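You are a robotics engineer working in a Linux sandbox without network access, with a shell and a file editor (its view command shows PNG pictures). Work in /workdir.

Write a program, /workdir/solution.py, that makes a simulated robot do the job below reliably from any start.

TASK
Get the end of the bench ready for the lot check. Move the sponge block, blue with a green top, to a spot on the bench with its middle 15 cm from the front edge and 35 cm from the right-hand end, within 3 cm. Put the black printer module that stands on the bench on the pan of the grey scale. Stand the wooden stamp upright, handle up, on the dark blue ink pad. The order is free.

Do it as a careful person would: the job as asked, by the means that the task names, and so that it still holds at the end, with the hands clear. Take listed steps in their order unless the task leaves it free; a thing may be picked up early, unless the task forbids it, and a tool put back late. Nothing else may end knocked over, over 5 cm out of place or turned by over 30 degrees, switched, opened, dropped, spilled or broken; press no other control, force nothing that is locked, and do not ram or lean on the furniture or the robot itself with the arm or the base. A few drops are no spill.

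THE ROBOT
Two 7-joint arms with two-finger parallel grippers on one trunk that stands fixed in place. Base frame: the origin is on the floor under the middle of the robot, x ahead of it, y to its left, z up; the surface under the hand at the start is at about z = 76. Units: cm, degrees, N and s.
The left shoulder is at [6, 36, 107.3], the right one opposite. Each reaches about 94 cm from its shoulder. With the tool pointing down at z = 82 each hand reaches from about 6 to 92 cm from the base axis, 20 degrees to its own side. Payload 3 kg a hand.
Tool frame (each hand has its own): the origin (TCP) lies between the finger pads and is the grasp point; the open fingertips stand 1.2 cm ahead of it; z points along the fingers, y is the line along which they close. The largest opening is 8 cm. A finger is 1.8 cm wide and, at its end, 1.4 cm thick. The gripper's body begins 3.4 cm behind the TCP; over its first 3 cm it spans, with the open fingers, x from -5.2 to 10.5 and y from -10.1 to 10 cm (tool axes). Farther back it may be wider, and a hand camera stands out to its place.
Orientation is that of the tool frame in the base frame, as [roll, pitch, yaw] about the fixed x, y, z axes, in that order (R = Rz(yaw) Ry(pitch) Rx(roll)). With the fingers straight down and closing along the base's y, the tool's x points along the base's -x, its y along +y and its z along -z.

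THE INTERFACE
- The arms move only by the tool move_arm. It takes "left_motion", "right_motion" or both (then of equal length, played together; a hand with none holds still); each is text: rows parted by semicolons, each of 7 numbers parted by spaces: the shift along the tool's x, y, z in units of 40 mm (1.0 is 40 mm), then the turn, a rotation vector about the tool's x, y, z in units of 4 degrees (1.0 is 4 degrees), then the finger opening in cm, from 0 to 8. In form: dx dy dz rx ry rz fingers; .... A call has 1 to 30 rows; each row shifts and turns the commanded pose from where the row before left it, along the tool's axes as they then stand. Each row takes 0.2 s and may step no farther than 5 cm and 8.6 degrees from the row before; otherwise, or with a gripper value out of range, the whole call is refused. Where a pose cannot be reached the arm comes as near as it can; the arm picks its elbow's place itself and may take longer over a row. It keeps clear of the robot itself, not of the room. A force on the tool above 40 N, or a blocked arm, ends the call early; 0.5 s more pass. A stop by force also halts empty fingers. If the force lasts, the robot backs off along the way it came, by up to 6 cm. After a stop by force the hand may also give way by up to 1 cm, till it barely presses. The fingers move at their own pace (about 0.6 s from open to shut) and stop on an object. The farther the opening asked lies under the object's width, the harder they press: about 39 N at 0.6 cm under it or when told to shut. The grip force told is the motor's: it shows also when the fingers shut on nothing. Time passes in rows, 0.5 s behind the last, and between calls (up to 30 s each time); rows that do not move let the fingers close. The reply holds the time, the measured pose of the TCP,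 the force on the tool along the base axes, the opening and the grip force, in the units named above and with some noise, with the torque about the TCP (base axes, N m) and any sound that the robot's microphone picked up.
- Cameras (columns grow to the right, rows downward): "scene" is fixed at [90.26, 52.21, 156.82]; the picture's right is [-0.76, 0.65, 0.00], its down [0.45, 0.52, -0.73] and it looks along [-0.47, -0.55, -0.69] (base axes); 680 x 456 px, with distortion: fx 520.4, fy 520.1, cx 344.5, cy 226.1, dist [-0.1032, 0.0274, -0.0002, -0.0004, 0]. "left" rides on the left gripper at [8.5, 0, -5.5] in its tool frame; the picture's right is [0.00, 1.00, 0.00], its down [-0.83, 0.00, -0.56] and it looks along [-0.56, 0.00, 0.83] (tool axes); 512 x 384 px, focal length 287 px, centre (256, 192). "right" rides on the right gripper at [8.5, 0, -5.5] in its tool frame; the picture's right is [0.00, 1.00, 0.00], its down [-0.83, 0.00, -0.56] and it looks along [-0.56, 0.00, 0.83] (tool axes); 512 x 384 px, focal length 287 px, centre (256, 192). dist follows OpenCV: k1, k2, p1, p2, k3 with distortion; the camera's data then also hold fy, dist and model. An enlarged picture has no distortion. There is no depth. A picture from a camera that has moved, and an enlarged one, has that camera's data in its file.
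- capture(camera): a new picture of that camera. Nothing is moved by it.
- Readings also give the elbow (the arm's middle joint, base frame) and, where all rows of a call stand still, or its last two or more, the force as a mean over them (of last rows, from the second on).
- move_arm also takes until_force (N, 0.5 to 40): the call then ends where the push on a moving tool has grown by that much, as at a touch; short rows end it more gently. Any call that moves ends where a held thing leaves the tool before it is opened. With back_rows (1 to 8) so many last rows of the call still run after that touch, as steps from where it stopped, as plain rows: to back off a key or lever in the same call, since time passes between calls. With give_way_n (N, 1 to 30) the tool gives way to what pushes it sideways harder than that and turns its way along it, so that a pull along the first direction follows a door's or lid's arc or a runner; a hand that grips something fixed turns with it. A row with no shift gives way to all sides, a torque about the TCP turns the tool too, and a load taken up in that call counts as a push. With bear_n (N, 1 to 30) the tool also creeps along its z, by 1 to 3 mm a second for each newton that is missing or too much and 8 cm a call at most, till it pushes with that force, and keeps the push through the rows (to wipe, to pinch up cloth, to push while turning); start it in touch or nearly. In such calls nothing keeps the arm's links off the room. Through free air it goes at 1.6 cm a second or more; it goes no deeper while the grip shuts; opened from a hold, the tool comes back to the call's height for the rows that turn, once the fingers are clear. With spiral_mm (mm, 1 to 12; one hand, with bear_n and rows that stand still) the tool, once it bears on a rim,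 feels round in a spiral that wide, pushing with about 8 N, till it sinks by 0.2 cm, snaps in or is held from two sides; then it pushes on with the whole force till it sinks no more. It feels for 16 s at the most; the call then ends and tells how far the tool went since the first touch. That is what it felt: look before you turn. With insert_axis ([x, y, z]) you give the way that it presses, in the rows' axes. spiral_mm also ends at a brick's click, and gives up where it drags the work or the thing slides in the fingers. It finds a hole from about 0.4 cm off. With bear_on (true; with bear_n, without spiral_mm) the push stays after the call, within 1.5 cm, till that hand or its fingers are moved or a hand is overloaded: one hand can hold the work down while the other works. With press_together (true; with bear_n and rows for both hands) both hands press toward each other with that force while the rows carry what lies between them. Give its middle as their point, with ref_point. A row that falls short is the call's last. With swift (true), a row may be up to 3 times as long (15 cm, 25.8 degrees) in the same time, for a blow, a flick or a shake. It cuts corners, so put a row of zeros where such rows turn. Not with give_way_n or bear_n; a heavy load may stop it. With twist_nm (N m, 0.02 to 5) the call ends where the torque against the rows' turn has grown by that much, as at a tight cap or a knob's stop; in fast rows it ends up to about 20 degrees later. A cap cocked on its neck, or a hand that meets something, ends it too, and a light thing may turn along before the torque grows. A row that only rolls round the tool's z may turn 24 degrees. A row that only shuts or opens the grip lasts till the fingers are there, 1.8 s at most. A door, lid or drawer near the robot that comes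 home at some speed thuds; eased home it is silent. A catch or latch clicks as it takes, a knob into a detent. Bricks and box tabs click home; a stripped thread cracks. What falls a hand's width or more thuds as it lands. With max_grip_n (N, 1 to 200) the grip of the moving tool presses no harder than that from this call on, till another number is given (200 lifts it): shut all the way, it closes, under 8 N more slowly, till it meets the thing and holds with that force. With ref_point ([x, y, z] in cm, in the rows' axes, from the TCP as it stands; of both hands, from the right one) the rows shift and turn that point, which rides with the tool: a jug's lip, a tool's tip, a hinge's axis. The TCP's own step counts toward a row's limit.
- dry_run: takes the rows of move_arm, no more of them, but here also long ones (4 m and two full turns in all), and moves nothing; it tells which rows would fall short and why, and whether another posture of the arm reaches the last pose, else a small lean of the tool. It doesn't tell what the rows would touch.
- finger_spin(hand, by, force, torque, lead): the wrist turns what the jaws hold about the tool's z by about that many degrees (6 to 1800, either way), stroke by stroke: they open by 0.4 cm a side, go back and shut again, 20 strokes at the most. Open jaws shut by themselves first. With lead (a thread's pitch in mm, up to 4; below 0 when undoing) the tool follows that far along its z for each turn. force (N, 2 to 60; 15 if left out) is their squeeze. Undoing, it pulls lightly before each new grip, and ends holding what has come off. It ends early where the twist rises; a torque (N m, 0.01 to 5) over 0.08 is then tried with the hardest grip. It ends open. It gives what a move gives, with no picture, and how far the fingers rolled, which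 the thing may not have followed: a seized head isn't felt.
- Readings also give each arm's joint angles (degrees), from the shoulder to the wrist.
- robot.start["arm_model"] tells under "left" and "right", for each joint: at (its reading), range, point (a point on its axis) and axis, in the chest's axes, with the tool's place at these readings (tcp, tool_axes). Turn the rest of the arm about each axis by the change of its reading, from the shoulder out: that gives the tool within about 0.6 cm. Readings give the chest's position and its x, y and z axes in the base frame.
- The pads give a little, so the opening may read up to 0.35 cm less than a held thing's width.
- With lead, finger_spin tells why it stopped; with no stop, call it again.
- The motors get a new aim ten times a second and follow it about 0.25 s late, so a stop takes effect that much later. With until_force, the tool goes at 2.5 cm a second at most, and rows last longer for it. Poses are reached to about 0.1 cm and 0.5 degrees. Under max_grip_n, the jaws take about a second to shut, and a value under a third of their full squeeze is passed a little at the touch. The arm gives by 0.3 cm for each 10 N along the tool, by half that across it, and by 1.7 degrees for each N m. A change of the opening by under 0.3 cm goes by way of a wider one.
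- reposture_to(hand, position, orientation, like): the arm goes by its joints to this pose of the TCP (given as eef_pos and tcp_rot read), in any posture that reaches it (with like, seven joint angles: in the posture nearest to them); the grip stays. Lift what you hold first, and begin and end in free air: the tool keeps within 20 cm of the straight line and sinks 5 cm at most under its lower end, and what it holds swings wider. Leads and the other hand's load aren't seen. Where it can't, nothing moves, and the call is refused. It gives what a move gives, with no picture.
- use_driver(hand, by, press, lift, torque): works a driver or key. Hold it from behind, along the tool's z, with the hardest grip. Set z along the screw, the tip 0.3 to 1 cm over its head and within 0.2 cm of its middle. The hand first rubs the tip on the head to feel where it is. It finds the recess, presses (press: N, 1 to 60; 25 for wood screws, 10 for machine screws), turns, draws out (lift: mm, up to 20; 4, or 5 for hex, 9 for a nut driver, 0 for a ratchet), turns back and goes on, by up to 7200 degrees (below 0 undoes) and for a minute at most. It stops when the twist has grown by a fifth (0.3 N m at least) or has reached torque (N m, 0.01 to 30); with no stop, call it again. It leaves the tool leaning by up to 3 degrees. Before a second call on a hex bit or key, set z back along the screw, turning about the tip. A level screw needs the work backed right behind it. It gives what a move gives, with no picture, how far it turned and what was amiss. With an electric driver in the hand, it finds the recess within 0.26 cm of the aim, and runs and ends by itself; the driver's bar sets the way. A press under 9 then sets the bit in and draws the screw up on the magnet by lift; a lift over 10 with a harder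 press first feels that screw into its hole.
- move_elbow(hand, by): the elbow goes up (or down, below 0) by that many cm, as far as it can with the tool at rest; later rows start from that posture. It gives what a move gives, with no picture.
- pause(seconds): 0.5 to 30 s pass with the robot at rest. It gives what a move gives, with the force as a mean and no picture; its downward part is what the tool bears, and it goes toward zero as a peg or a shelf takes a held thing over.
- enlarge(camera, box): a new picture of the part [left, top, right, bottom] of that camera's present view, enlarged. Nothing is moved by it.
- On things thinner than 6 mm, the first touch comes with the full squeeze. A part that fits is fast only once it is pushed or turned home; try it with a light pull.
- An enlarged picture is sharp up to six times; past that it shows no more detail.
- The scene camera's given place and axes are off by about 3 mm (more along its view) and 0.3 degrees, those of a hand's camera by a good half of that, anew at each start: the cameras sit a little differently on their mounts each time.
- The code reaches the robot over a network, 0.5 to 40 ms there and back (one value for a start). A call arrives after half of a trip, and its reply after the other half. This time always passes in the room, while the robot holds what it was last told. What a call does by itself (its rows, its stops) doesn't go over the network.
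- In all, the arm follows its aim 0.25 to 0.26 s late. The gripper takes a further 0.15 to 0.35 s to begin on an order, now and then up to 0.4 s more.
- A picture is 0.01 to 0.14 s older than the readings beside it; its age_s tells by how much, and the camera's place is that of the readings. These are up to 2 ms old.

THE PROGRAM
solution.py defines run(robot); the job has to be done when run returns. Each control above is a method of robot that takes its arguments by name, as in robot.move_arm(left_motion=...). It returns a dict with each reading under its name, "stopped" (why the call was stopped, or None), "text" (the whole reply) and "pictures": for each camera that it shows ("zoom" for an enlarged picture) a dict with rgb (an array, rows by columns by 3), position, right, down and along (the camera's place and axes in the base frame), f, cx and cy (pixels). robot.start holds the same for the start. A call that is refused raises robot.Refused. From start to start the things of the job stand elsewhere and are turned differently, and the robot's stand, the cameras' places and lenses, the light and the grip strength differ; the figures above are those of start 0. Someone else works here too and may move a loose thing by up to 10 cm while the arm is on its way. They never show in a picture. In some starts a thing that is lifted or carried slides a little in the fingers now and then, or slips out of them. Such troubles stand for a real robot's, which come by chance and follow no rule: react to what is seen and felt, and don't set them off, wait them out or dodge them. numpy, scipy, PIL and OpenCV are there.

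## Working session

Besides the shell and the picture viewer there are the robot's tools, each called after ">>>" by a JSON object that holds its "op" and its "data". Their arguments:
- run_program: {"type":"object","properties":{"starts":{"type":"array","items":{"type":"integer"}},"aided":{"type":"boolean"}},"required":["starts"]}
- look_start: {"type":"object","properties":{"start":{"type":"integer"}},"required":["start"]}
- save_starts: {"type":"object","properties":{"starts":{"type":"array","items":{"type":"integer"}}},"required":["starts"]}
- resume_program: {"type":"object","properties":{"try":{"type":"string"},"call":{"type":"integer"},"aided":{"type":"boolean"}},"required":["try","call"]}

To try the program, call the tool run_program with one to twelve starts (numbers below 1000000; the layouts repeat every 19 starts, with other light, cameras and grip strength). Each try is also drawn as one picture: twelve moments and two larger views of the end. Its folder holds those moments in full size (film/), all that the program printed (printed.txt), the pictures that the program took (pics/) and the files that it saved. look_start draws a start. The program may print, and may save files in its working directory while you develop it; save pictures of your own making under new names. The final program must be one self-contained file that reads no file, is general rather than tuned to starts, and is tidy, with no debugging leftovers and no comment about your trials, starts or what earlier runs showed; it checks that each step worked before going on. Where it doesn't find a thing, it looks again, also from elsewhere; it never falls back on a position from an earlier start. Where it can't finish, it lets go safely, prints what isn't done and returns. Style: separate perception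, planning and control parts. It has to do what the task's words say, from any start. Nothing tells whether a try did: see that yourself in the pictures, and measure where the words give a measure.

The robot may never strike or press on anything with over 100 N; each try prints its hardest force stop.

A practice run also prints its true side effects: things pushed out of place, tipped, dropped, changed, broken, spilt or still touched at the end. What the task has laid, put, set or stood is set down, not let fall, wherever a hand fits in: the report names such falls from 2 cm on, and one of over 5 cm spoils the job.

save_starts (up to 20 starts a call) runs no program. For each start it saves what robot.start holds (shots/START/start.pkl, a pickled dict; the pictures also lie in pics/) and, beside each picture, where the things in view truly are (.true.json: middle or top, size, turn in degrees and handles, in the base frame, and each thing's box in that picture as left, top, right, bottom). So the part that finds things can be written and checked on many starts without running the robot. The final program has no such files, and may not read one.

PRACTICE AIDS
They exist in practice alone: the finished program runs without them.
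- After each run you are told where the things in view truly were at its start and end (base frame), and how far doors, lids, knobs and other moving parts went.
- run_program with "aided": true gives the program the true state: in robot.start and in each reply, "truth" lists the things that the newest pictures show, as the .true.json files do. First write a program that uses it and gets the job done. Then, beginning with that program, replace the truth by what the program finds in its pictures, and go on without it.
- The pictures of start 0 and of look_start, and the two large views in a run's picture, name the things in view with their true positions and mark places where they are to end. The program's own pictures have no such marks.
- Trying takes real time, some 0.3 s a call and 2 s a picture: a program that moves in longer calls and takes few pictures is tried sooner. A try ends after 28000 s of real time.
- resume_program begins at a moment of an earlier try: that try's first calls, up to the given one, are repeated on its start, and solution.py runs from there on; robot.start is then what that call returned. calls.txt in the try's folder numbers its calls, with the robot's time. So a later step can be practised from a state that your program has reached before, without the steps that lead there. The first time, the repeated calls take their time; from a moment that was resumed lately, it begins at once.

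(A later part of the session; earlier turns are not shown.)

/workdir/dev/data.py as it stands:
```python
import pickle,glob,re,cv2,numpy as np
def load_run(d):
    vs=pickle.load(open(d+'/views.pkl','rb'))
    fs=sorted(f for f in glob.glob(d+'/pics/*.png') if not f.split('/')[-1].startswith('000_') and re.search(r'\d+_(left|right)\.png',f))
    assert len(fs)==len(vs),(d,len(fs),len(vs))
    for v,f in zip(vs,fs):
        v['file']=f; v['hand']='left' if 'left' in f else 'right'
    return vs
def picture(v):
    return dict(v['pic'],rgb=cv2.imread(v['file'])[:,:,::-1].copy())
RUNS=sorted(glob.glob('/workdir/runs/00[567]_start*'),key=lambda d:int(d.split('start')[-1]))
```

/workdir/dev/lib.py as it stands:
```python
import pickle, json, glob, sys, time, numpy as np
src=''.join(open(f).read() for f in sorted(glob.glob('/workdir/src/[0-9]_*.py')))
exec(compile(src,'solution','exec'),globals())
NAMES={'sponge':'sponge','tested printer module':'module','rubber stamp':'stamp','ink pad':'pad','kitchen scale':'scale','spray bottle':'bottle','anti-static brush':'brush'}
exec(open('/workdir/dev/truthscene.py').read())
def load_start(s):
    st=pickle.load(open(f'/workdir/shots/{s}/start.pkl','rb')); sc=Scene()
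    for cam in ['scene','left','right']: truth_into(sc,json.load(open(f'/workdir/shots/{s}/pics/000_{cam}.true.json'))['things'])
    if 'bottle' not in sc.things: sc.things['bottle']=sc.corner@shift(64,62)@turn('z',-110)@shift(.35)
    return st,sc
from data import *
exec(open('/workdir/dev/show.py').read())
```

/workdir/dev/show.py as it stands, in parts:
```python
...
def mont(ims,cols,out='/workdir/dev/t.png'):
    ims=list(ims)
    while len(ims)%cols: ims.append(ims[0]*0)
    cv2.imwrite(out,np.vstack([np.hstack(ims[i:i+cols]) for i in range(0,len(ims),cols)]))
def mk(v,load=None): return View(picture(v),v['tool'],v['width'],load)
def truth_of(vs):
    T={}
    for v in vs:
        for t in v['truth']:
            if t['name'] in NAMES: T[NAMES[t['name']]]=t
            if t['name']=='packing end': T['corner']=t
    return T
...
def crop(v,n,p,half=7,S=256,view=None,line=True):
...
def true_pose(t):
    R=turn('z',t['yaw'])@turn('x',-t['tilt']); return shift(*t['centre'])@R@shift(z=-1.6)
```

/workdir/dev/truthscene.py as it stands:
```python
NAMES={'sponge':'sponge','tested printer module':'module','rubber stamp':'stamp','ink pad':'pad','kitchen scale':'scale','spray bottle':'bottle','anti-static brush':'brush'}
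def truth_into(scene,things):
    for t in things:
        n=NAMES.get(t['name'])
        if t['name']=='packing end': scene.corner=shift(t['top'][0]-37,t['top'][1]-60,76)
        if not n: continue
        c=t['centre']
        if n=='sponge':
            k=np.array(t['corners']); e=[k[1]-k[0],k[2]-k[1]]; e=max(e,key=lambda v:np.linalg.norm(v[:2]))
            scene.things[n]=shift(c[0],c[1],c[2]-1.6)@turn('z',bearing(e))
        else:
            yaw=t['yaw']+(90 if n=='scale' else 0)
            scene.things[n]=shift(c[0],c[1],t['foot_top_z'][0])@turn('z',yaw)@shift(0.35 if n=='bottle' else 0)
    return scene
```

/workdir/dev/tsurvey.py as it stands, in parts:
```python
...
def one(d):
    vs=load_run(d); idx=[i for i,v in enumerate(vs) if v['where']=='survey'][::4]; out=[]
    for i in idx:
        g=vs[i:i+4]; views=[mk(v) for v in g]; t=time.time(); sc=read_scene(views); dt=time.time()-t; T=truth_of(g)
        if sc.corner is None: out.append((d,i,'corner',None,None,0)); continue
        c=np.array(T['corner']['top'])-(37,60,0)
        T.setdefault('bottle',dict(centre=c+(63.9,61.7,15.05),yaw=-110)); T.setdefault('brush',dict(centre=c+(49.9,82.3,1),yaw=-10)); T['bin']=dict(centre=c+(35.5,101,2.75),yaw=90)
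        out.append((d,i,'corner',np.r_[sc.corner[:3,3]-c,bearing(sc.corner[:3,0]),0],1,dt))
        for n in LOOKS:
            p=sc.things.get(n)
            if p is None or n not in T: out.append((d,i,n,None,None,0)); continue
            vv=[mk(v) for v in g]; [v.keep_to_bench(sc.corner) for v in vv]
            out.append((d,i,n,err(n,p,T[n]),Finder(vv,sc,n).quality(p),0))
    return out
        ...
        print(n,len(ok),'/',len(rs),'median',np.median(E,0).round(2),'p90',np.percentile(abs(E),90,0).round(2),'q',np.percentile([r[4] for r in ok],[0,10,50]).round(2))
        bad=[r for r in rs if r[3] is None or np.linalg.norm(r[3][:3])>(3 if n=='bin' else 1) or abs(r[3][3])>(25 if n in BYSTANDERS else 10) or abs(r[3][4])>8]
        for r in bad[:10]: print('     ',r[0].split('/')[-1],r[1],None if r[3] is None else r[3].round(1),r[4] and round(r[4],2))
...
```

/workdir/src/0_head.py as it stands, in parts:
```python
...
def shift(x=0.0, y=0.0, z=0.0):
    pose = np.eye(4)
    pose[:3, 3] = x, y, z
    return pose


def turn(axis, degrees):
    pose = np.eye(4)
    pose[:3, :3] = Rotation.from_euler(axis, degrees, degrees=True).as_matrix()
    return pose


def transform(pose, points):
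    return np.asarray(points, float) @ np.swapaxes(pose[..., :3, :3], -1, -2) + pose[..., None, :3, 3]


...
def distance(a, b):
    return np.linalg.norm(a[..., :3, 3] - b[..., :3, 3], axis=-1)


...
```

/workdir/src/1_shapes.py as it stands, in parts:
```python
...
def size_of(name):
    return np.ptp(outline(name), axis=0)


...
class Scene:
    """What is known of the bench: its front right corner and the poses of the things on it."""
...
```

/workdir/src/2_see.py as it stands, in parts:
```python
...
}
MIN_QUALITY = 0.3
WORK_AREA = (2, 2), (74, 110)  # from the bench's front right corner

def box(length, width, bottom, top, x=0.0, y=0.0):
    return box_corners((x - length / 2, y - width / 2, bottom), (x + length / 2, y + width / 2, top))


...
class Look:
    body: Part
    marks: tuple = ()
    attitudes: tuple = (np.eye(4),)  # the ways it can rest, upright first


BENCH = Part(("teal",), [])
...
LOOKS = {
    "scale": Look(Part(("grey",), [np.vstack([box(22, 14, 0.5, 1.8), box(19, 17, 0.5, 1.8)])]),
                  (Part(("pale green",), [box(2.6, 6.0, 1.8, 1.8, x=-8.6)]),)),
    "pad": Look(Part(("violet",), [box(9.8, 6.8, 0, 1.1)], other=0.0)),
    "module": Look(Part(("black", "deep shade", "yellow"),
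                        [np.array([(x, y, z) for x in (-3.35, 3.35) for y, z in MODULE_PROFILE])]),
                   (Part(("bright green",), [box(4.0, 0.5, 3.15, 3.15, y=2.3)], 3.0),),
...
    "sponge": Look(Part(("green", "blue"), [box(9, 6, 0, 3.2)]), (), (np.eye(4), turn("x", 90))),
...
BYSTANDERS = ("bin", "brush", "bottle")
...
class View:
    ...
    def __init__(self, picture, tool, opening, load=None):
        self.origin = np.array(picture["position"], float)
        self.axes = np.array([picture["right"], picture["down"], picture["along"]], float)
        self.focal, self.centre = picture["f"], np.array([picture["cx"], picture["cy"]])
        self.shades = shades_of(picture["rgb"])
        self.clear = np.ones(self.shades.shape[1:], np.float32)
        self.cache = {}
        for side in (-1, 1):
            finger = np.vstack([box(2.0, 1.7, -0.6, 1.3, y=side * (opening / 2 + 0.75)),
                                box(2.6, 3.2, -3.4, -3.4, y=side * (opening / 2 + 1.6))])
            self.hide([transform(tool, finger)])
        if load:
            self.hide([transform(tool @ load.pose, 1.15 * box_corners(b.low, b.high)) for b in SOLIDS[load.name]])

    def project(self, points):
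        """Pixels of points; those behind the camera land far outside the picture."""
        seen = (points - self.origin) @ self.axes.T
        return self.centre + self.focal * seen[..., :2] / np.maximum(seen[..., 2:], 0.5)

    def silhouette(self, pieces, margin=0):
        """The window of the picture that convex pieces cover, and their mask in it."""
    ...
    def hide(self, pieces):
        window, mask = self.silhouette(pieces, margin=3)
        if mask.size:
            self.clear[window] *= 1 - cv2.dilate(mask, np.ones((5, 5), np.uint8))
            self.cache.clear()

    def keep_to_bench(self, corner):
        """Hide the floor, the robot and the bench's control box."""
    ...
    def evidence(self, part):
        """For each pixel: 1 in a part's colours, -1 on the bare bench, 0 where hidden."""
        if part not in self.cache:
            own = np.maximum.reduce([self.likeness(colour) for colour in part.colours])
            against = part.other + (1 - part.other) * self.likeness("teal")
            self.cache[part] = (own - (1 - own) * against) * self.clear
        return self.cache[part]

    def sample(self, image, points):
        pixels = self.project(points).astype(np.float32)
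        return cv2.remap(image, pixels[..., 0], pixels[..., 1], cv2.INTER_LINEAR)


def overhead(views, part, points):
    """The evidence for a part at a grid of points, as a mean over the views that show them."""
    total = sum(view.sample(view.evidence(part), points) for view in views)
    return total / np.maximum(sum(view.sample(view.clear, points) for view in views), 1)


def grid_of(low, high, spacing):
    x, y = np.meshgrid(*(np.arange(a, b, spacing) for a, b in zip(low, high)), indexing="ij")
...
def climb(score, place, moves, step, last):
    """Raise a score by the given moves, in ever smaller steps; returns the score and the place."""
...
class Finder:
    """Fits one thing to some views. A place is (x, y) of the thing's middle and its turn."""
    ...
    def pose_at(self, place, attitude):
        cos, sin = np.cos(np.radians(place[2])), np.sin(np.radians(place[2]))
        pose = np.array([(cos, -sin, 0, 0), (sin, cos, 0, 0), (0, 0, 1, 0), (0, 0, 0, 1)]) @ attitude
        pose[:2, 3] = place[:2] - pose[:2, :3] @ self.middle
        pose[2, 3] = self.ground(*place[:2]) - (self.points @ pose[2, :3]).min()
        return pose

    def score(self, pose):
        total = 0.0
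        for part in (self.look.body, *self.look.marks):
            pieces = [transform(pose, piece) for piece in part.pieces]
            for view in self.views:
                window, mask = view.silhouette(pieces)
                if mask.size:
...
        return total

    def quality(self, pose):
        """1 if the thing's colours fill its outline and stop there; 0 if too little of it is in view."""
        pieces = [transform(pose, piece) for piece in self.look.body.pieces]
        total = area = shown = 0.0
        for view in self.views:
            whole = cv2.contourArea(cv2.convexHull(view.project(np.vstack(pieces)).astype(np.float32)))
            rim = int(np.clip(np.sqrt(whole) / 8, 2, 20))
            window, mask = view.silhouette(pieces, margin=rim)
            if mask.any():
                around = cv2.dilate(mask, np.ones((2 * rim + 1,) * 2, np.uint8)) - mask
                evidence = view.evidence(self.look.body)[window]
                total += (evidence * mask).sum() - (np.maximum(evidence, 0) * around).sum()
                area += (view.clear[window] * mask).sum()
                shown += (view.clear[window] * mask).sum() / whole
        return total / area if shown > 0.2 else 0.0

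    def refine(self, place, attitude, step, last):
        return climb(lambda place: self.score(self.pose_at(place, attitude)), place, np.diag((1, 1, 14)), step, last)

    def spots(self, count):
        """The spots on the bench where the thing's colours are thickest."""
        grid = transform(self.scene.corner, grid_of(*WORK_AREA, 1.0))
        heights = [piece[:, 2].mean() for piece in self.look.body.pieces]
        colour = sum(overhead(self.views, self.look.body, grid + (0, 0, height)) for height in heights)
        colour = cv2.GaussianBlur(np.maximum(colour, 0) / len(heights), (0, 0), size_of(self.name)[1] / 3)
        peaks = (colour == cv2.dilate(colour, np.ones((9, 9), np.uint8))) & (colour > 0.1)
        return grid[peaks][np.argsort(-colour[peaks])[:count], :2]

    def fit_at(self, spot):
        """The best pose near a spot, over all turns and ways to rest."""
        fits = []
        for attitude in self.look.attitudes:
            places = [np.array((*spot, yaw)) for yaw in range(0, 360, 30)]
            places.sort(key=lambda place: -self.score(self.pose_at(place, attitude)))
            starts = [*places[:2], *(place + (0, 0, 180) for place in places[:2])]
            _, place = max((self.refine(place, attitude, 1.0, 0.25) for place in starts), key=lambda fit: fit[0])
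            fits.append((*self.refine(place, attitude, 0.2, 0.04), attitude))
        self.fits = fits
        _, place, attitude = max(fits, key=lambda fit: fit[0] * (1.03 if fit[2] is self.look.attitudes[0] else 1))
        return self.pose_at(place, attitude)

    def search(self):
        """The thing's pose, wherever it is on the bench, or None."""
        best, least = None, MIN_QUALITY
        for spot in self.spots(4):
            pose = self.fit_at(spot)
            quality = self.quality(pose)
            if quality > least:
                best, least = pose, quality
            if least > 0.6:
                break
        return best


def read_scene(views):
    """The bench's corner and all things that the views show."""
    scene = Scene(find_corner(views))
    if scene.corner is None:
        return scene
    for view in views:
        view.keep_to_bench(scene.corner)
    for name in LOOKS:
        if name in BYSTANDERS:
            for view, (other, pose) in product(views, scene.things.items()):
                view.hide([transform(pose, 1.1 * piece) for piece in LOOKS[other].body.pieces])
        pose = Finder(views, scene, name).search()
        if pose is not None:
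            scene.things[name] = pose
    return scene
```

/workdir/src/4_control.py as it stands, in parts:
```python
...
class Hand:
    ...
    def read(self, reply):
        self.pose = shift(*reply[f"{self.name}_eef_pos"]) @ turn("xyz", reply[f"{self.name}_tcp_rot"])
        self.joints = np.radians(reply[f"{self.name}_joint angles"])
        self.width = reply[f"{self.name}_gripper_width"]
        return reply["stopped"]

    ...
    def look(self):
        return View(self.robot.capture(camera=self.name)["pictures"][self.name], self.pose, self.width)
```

View /workdir/dev/t.png

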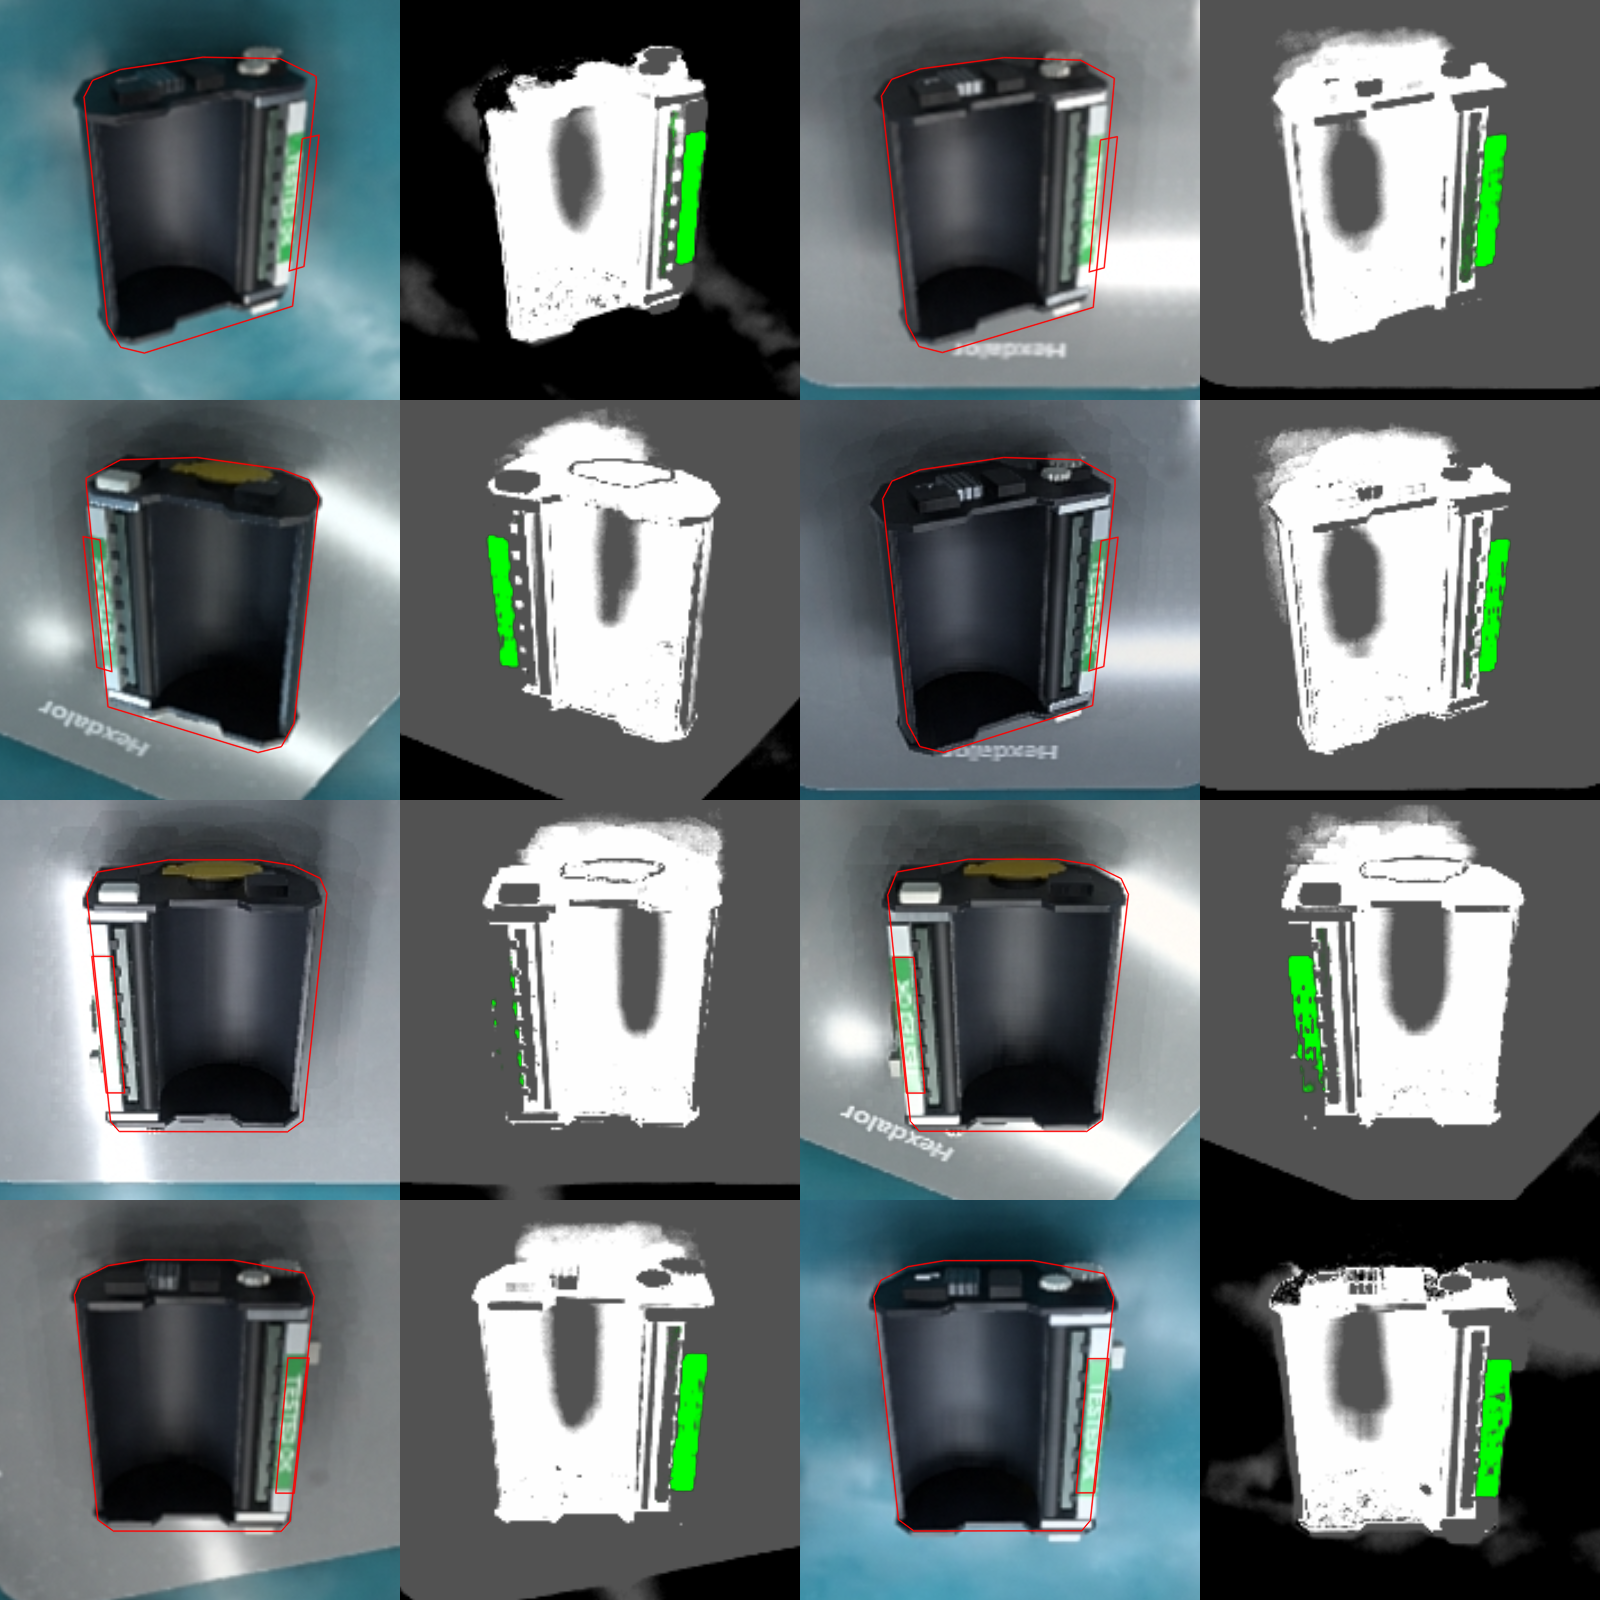

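```bash
cd /workdir; python - <<'E'
s=open('src/2_see.py').read()
s=s.replace('''    attitudes: tuple = (np.eye(4),)  # the ways it can rest, upright first
''','''    attitudes: tuple = (np.eye(4),)  # the ways it can rest, upright first
    edges: tuple = ()  # pairs of points on sharp edges of its top
''')
s=s.replace('''tuple(turn("x", roll) for roll in (0, -25, 27, 90, -90))),''','''tuple(turn("x", roll) for roll in (0, -25, 27, 90, -90)),
                   (*(((x, -2.4, 3.15), (x, 2.3, 3.15)) for x in (-3.25, 3.25)),
                    *(((x, 1.1, 3.15), (x, 2.4, 3.15)) for x in (-2.9, 2.9)),
                    ((-3, -2.75, 2.7), (3, -2.75, 2.7)), ((-2.8, 2.0, 3.15), (2.8, 2.0, 3.15)))),''')
s=s.replace('''        self.cache = {}
        for side''','''        self.cache = {}
        bright = cv2.GaussianBlur(self.shades[2], (0, 0), 0.8)
        slope = cv2.Sobel(bright, -1, 1, 0, scale=1 / 8) + 1j * cv2.Sobel(bright, -1, 0, 1, scale=1 / 8)
        grain = -slope ** 2 / (np.abs(slope) ** 2 + EDGE_SLOPE ** 2)
        self.grain = cv2.GaussianBlur(np.float32(np.dstack([grain.real, grain.imag])), (0, 0), 1.5)
        for side''')
s=s.replace('''        return cv2.remap(image, pixels[..., 0], pixels[..., 1], cv2.INTER_LINEAR)
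''','''        return cv2.remap(image, pixels[..., 0], pixels[..., 1], cv2.INTER_LINEAR)

    def edge_match(self, edges):
        """How well the picture's edges run along some lines, counted as strips of pixels 1 cm wide."""
        points = np.linspace(edges[:, 0], edges[:, 1], 12, axis=1)
        grain = (self.sample(self.grain, points) * self.sample(self.clear, points)[..., None]).mean(axis=1) @ (1, 1j)
        course = (self.project(edges[:, 1]) - self.project(edges[:, 0])) @ (1, 1j)
        width = self.focal / np.linalg.norm(edges[0, 0] - self.origin)
        return width * (grain * np.abs(course) * np.exp(-2j * np.angle(course))).real.sum()
''')
s=s.replace('''mask.astype(np.float32))
        return total
''','''mask.astype(np.float32))
        if self.look.edges:
            total += EDGE_WEIGHT * sum(view.edge_match(transform(pose, self.look.edges)) for view in self.views)
        return total
''')
s=s.replace('MIN_QUALITY = 0.3\n','EDGE_SLOPE = 0.06\nEDGE_WEIGHT = 2.0\nMIN_QUALITY = 0.3\n')
s=s.replace('''                view.hide([transform(pose, 1.1 * piece) for piece in LOOKS[other].body.pieces])''','''                length, width, height = size_of(other)
                view.hide([transform(pose, box(length + 3, width + 3, 0, height))])''')
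open('src/2_see.py','w').write(s)
E
export OMP_NUM_THREADS=1 OPENBLAS_NUM_THREADS=1; python dev/tclose.py | grep -A8 module; sed -i 's/c+(63.9,61.7,15.05),yaw=-110))/c+(63.9,61.7,15.05),yaw=-110)); T["bottle"]=dict(centre=c+(63.9,61.7,15.05),yaw=-110)/; s/abs(r\[3\]\[3\])>(25 if/abs(r[3][3])>(99 if n=="bin" else 25 if/' dev/tsurvey.py; python dev/tsurvey.py
```

```text
module after 19 median [-0.08 -0.05 -0.   -0.4   0.  ] p90 [ 0.36  0.51  0.05 42.12  5.  ] max [  0.78   0.65   0.21 180.    25.  ] q [0.41 0.47 0.55] t 0.19 rival [1.   1.69 1.53 0.93 1.08]
      006_start12 16 [-0.2 -0.3  0.  -2.9 -0. ] 25 [1.    1.129 0.758 0.576 0.643]
      006_start16 8 [  0.5   0.6  -0.  180.    0. ] 0 [1.    0.91  0.821 0.551 0.574]
      007_start25 8 [-0.1  0.5  0.2  7.  25. ] 0 [1.    1.692 1.535 0.935 1.084]
      007_start26 16 [-0.2  0.   0.   0.  -0. ] 25 [1.    1.105 0.879 0.67  0.717]
      007_start28 8 [-0.3 -0.5  0.2 -8.  25. ] 0 [1.    1.111 0.905 0.568 0.674]
      007_start30 8 [  -0.8    0.2   -0.  -178.6    0. ] 0 [1.    0.944 0.772 0.617 0.727]
      007_start31 16 [ 0.  -0.2  0.  -0.8 -0. ] 25 [1.    1.217 0.818 0.629 0.757]
module hover 22 median [ 0.05 -0.04  0.    0.3   0.  ] p90 [0.18 0.23 0.01 0.7  0.  ] max [0.27 0.36 0.01 1.   0.  ] q [0.4  0.44 0.48] t 0.19 rival [1.   0.82 0.67 0.49 0.52]
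      006_start12 12 [ 0.1 -0.4  0.   0.  -0. ] 25 [1.    1.209 0.687 0.518 0.63 ]
      007_start26 12 [-0.1 -0.   0.   0.5 -0. ] 25 [1.    1.222 0.872 0.598 0.761]
      007_start31 12 [ 0.1 -0.2  0.  -1.  -0. ] 25 [1.    1.227 0.706 0.506 0.664]
sponge after 19 median [-0.17  0.04  0.    0.04  0.  ] p90 [0.37 0.31 0.   1.04 0.  ] max [0.52 0.34 0.   1.81 0.  ] q [0.91 0.91 0.93] t 0.03 rival [1.   0.68]
      006_start2 17 [-0.5  0.   0.   0.3  0. ] None [1.    0.675]
sponge hover 19 median [-0.15 -0.08  0.   -0.06  0.  ] p90 [0.31 0.3  0.   0.63 0.  ] max [0.5  0.43 0.   0.73 0.  ] q [0.91 0.92 0.93] t 0.03 rival [1.   0.67]
      006_start2 13 [-0.5 -0.1  0.  -0.1  0. ] None [1.    0.618]
stamp after 19 median [-0.09  0.02  0.   -2.2   0.  ] p90 [0.39 0.28 0.   8.3  0.  ] max [ 0.49  0.37  0.   11.7   0.  ] q [0.54 0.6  0.75] t 0.07 rival [1.   0.85 0.94]
time 3.447939727364517
corner 82 / 82 median [ 0.   -0.14  0.    0.09  0.  ] p90 [0.4  0.41 0.   0.25 0.  ] q [1. 1. 1.]
scale 82 / 82 median [ 0.02 -0.05  0.    0.    0.  ] p90 [0.25 0.24 0.   0.   0.  ] q [0.71 0.76 0.81]
pad 80 / 82 median [-0.04 -0.04  0.   -0.1   0.  ] p90 [0.22 0.26 0.   1.21 0.  ] q [0.41 0.48 0.83]
      007_start27 27 None None
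      007_start30 27 None None
module 79 / 82 median [-0.17 -0.07 -0.    0.    0.  ] p90 [ 0.62  0.47  0.2   2.8  25.  ] q [0.32 0.38 0.47]
      006_start13 9 [   0.9    0.7    0.5 -178.5   27. ] 0.38
      006_start13 18 [   0.9    0.8    0.5 -177.8   27. ] 0.37
      006_start13 26 [   0.9    0.8    0.5 -178.5   27. ] 0.38
      006_start13 35 [   0.9    0.8    0.5 -178.5   27. ] 0.36
      007_start26 8 [  0.2  -0.1  -0.2  -3.  -25. ] 0.32
      007_start26 17 [ -0.   -0.1  -0.2   0.  -25. ] 0.5
      007_start26 26 [  0.   -0.1  -0.2   0.  -25. ] 0.52
      007_start26 35 [ -0.   -0.1  -0.2   0.  -25. ] 0.52
      007_start31 26 [ -0.3   0.1  -0.2   0.  -25. ] 0.42
      007_start31 35 [ -0.2   0.   -0.2   2.1 -25. ] 0.41
     ... 13
sponge 82 / 82 median [-0.12 -0.04  0.    0.    0.  ] p90 [0.36 0.32 0.   1.22 0.  ] q [0.78 0.81 0.86]
stamp 82 / 82 median [-0.01 -0.04  0.    1.    0.  ] p90 [0.32 0.29 0.   6.98 0.  ] q [0.53 0.54 0.64]
      006_start13 9 [-0.2  0.   0.  18.3  0. ] 0.53
      007_start24 9 [  0.5  -0.    0.  -10.3   0. ] 0.61
      007_start26 17 [ 0.2 -0.1  0.  10.2  0. ] 0.62
      007_start26 26 [ 0.1 -0.1  0.  10.2  0. ] 0.63
      007_start27 27 [-0.1  0.1 -1.2  0.2  0. ] 0.7
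      007_start30 27 [-0.3 -0.4 -1.2 -1.1  0. ] 0.64
bin 82 / 82 median [0.39 1.14 0.   0.   0.  ] p90 [ 2.48  1.92  0.   85.    0.  ] q [0.52 0.62 0.88]
      007_start25 9 [  3.1  -1.    0.  -84.9   0. ] 0.71
      007_start25 27 [  3.   -1.    0.  -84.2   0. ] 0.7
brush 50 / 82 median [-0.1  -0.05  0.05  1.95  0.  ] p90 [ 2.9   2.21  0.05 10.98  0.  ] q [-0.4   0.31  0.37]
      005_start0 0 None None
      005_start0 9 None None
      005_start0 18 None None
      005_start0 27 None None
      006_start1 0 [-21.7  17.9   0.  -80.    0. ] 0.43
      006_start1 9 None None
      006_start1 18 None None
      006_start1 27 [-21.6  17.7   0.  -80.7   0. ] 0.43
      006_start2 0 [-22.2  18.1   0.  -80.    0. ] 0.39
      006_start2 9 None None
     ... 37
bottle 82 / 82 median [-0.18 -0.13  0.   -0.25  0.  ] p90 [0.43 0.35 0.   6.5  0.  ] q [-0.29  0.59  0.65]
      006_start12 47 [-34.3 -30.    0.  -61.    0. ] -0.29
```

```bash
cd /workdir; python - <<'E'
import sys; sys.path.insert(0,'dev')
from lib import *
ims=[]
for d,i in [('007_start25',8),('007_start28',8),('006_start16',8),('007_start30',8),('006_start13',9),('006_start13',10),('007_start26',17),('007_start26',11)]:
    v=load_run('runs/'+d)[i]; t=truth_of(load_run('runs/'+d)[:i+2])['module']
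    ims+=crop(v,'module',true_pose(t),6.5,400)
    print(d,i,np.percentile(mk(v).shades[2],50).round(2))
mont(ims,4)
E
```

```text
007_start25 8 0.13
007_start28 8 0.18
006_start16 8 0.08
007_start30 8 0.08
006_start13 9 0.02
006_start13 10 -0.01
007_start26 17 0.04
007_start26 11 -0.01
```

View /workdir/dev/t.png

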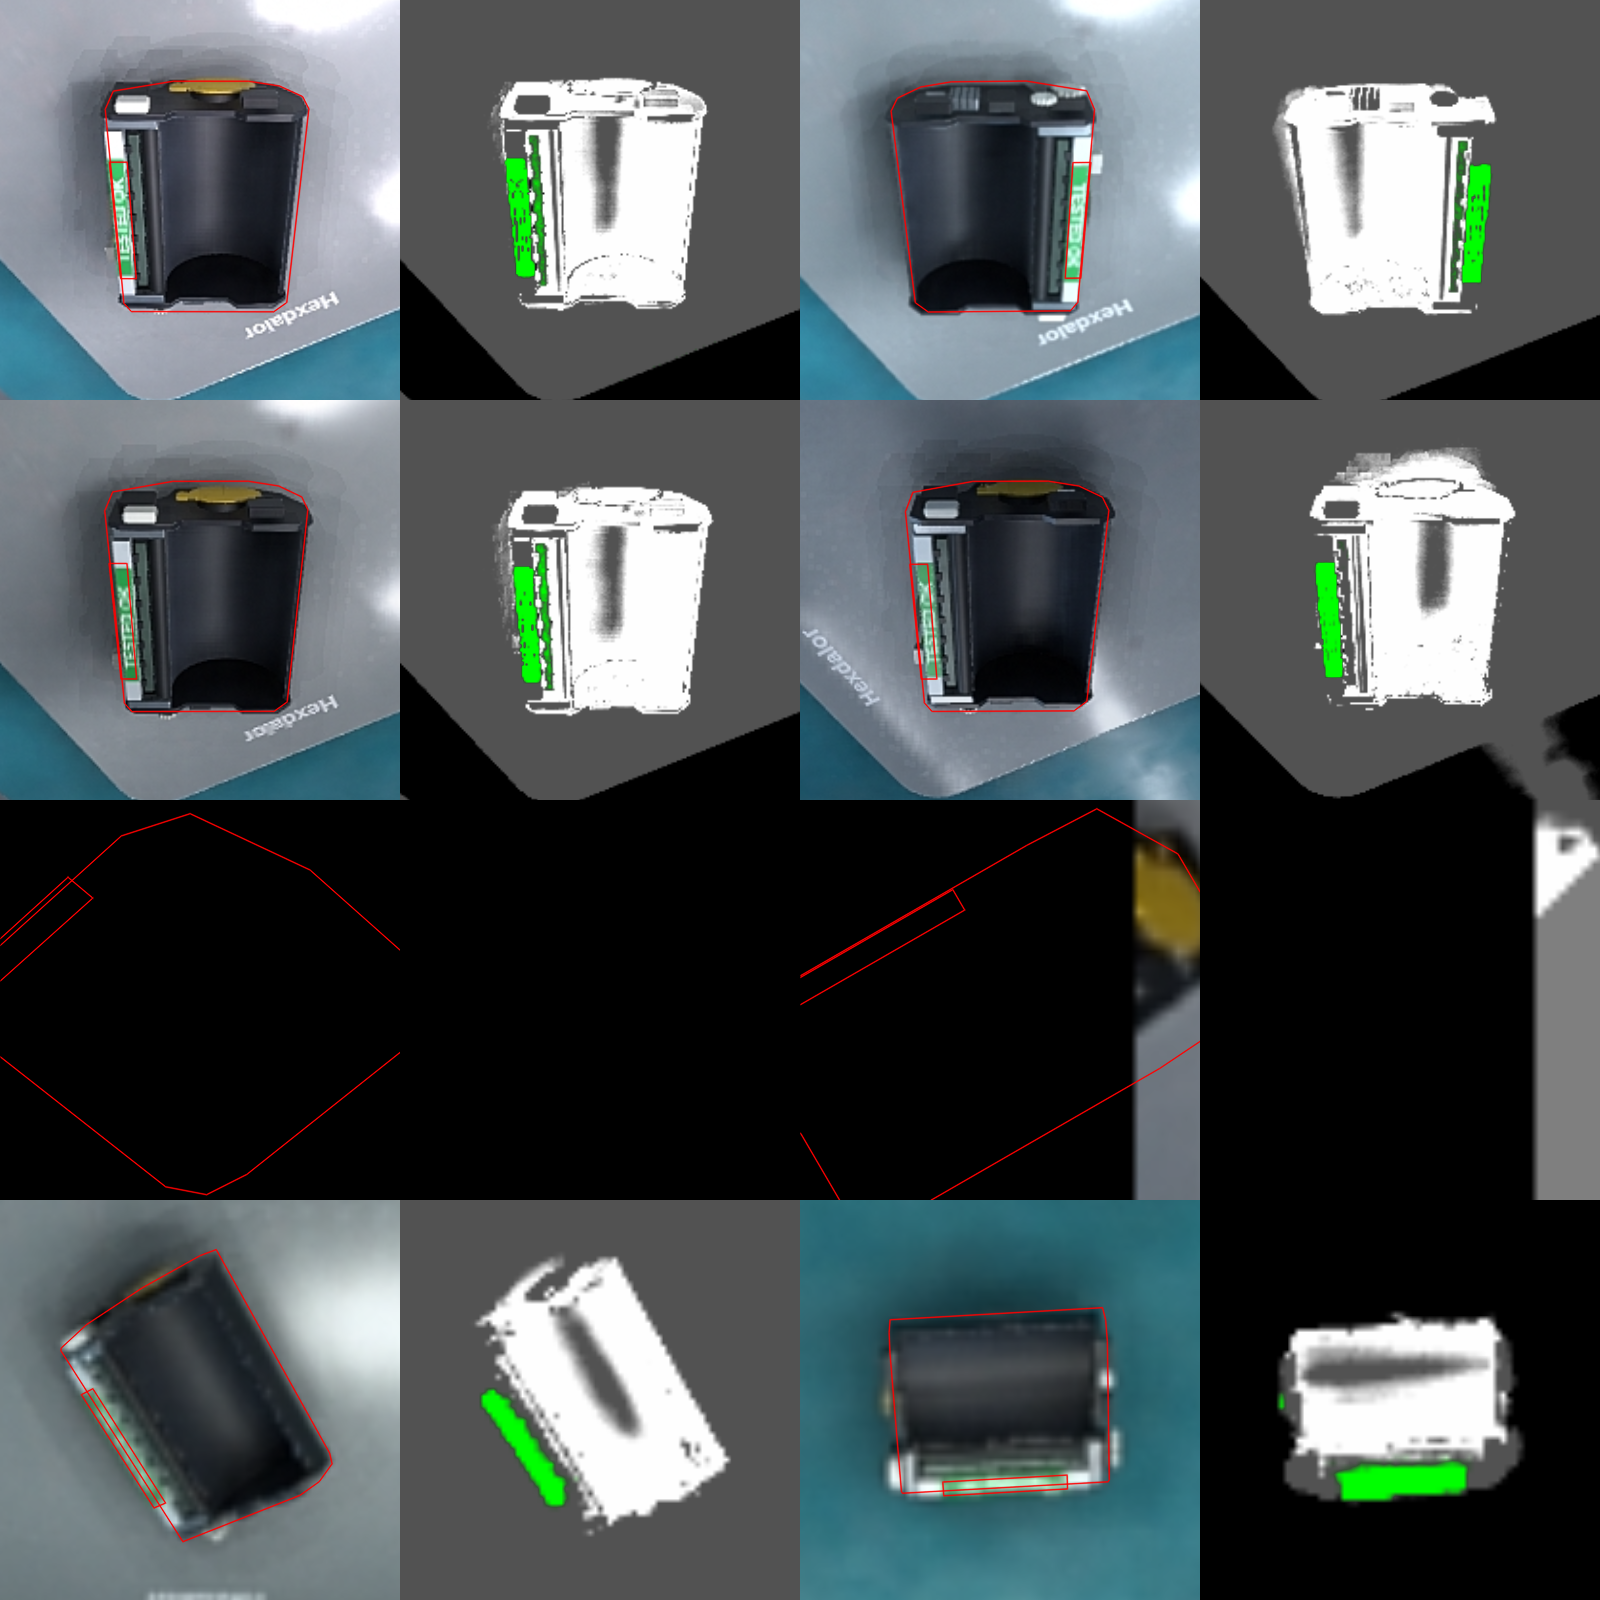

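```bash
cd /workdir; python - <<'E'
s=open('src/2_see.py').read()
a=s.index('    def score(self'); b=s.index('    def quality(')
s=s[:a]+'''    def score(self, pose, fine):
        total = 0.0
        for part in (self.look.body, *self.look.marks):
            pieces = [transform(pose, piece) for piece in part.pieces]
            for view in self.views:
                window, mask = view.silhouette(pieces)
                if mask.size:
                    total += part.weight * np.vdot(view.evidence(part)[window], mask.astype(np.float32))
        if fine and self.look.edges:
            total += EDGE_WEIGHT * sum(view.edge_match(transform(pose, self.look.edges)) for view in self.views)
        return total

'''+s[b:]
a=s.index('    def refine(self'); b=s.index('    def spots(')
s=s[:a]+'''    def refine(self, place, attitude, fine):
        return climb(lambda place: self.score(self.pose_at(place, attitude), fine), place, np.diag((1, 1, 14)),
                     *((0.4, 0.04) if fine else (1.0, 0.2)))

'''+s[b:]
a=s.index('    def fit_at(self'); b=s.index('    def search(')
s=s[:a]+'''    def fit_at(self, spot):
        """The best pose near a spot, over all turns and ways to rest."""
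        fits = []
        for attitude in self.look.attitudes:
            places = [np.array((*spot, yaw)) for yaw in range(0, 360, 30)]
            place = max(places, key=lambda place: self.score(self.pose_at(place, attitude), False))
            _, place = self.refine(place, attitude, False)
            rough = sorted((self.refine(place + (0, 0, yaw), attitude, False) for yaw in range(0, 360, 90)),
                           key=lambda fit: -fit[0])
            fits.append((*max((self.refine(place, attitude, True) for _, place in rough[:2]), key=lambda fit: fit[0]), attitude))
        self.fits = fits
        _, place, attitude = max(fits, key=lambda fit: fit[0] * (1.03 if fit[2] is self.look.attitudes[0] else 1))
        return self.pose_at(place, attitude)

'''+s[b:]
open('src/2_see.py','w').write(s)
E
cat > dev/tfalse.py <<'E'
import sys; sys.path.insert(0,'dev')
from lib import *
cv2.setNumThreads(1)
def one(d):
    vs=load_run(d); idx=[i for i,v in enumerate(vs) if v['where']=='survey'][::4]; out=[]
    for i in idx[0],idx[-1]:
        g=vs[i:i+4]; sc=Scene(); [truth_into(sc,v['truth']) for v in vs[:i+4]]
        sc.things['bottle']=sc.corner@shift(64,62)@turn('z',-110)@shift(.35); sc.things['brush']=sc.corner@shift(49.9,82.3)@turn('z',-10); sc.things['bin']=sc.corner@shift(35.5,101)@turn('z',90)
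        views=[mk(v) for v in g]; [v.keep_to_bench(sc.corner) for v in views]; done=[]
        for n in LOOKS:
            if n in BYSTANDERS:
                for view,o in product(views,done):
                    l,w,h=size_of(o); view.hide([transform(sc.things[o],box(l+3,w+3,0,h))])
            f=Finder(views,sc,n); good=(-1,-1); bad=(-1,None)
            for k,s in enumerate(f.spots(4)):
                p=f.fit_at(s); q=f.quality(p)
                if distance(p,sc.things[n])<4: good=max(good,(q,k))
                elif q>bad[0]: bad=(q,(p[:2,3]-sc.corner[:2,3]).round())
            out.append((d.split('/')[-1],i,n,good,bad)); done.append(n)
    return out
if __name__=='__main__':
    from multiprocessing import Pool
    R=sum(Pool(2).map(one,sys.argv[1:] or RUNS),[])
    for n in LOOKS:
        rs=[r for r in R if r[2]==n]
        print(n,'true',[(r[0][4:],r[1],round(float(r[3][0]),2)) for r in sorted(rs,key=lambda r:r[3][0])[:4]],'rank',max(r[3][1] for r in rs))
        print('     false',[(r[0][4:],r[1],round(float(r[4][0]),2),r[4][1]) for r in sorted(rs,key=lambda r:-r[4][0])[:4]])
E
export OMP_NUM_THREADS=1 OPENBLAS_NUM_THREADS=1; python dev/tclose.py | grep -A4 module;  python dev/tfalse.py
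```

```text
module after 19 median [-0.08 -0.05 -0.    0.    0.  ] p90 [0.2  0.28 0.01 1.4  0.  ] max [0.23 0.45 0.01 3.3  0.  ] q [0.41 0.47 0.55] t 0.24 rival [1.   0.89 0.87 0.71 0.78]
      006_start12 16 [-0.2 -0.4  0.  -3.3 -0. ] 25 [1.    1.131 0.693 0.576 0.591]
      007_start26 16 [-0.2  0.   0.   0.  -0. ] 25 [1.    1.105 0.792 0.673 0.685]
      007_start31 16 [ 0.  -0.2  0.  -0.7 -0. ] 25 [1.    1.218 0.79  0.629 0.62 ]
module hover 22 median [ 0.05 -0.04  0.    0.5   0.  ] p90 [0.18 0.28 0.01 0.99 0.  ] max [0.27 0.36 0.01 1.   0.  ] q [0.39 0.44 0.48] t 0.26 rival [1.   0.83 0.67 0.49 0.53]
      006_start12 12 [ 0.2 -0.4  0.  -0.3 -0. ] 25 [1.    1.212 0.684 0.492 0.612]
      007_start26 12 [-0.1 -0.   0.   0.5 -0. ] 25 [1.    1.182 0.853 0.549 0.738]
      007_start31 12 [ 0.1 -0.2  0.  -1.  -0. ] 25 [1.    1.225 0.71  0.497 0.66 ]
sponge after 19 median [-0.17  0.04  0.    0.    0.  ] p90 [0.37 0.31 0.   1.05 0.  ] max [0.52 0.34 0.   1.81 0.  ] q [0.91 0.91 0.93] t 0.05 rival [1.   0.68]
scale true [('start25', 27, 0.71), ('start1', 27, 0.74), ('start2', 27, 0.76), ('start29', 27, 0.76)] rank 0
     false [('start1', 0, 0.22, array([80., 65.])), ('start1', 27, 0.21, array([80., 65.])), ('start24', 27, 0.16, array([81., 67.])), ('start3', 27, 0.16, array([80., 67.]))]
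pad true [('start0', 27, 0.41), ('start16', 27, 0.43), ('start13', 35, 0.44), ('start26', 35, 0.45)] rank 0
     false [('start0', 0, -1.0, None), ('start0', 27, -1.0, None), ('start1', 0, -1.0, None), ('start1', 27, -1.0, None)]
module true [('start16', 0, 0.33), ('start23', 0, 0.34), ('start27', 0, 0.36), ('start33', 0, 0.37)] rank 0
     false [('start28', 0, 0.29, array([30., 98.])), ('start12', 47, 0.29, array([ 30., 100.])), ('start3', 27, 0.29, array([30., 99.])), ('start2', 0, 0.29, array([26., 99.]))]
sponge true [('start16', 0, 0.78), ('start13', 35, 0.79), ('start33', 0, 0.8), ('start34', 0, 0.81)] rank 0
     false [('start33', 0, 0.25, array([30., 32.])), ('start36', 0, 0.21, array([29., 43.])), ('start12', 0, 0.21, array([31., 38.])), ('start25', 0, 0.2, array([28., 34.]))]
stamp true [('start25', 0, 0.53), ('start12', 0, 0.54), ('start31', 0, 0.54), ('start33', 0, 0.55)] rank 0
     false [('start0', 0, -1.0, None), ('start0', 27, -1.0, None), ('start1', 0, -1.0, None), ('start1', 27, -1.0, None)]
bin true [('start25', 0, 0.83), ('start25', 27, 0.84), ('start3', 0, 0.84), ('start3', 27, 0.84)] rank 0
     false [('start0', 0, -1.0, None), ('start0', 27, -1.0, None), ('start1', 0, -1.0, None), ('start1', 27, -1.0, None)]
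brush true [('start29', 27, -1.0), ('start23', 0, 0.1), ('start23', 27, 0.14), ('start13', 35, 0.18)] rank 3
     false [('start29', 27, 0.15, array([55., 81.])), ('start3', 27, 0.06, array([72., 23.])), ('start24', 27, 0.05, array([73., 23.])), ('start31', 35, 0.03, array([73., 23.]))]
bottle true [('start12', 47, -1.0), ('start28', 27, 0.57), ('start28', 0, 0.57), ('start27', 0, 0.59)] rank 3
     false [('start3', 27, 0.41, array([22., 95.])), ('start12', 47, 0.33, array([30., 32.])), ('start3', 0, 0.33, array([32., 52.])), ('start1', 27, 0.33, array([33., 35.]))]
```

```bash
cd /workdir; python - <<'E'
import sys; sys.path.insert(0,'dev')
from lib import *
ims=[]
for d,i in [('007_start29',29),('007_start23',2),('006_start13',37),('005_start0',2)]:
    vs=load_run('runs/'+d); v=vs[i]; sc=Scene(); truth_into(sc,vs[0]['truth'])
    ims+=crop(v,'brush',sc.corner@shift(49.9,82.3)@turn('z',-10),8,400)
vs=load_run('runs/006_start3'); sc=Scene(); truth_into(sc,vs[0]['truth'])
for i in (27,28,29,30): ims.append(cv2.resize(cv2.cvtColor((127+127*mk(vs[i]).evidence(LOOKS['bottle'].body)).astype('u1'),cv2.COLOR_GRAY2BGR),(400,400)))
mont(ims,4)
E
```

```text
(no output)
```

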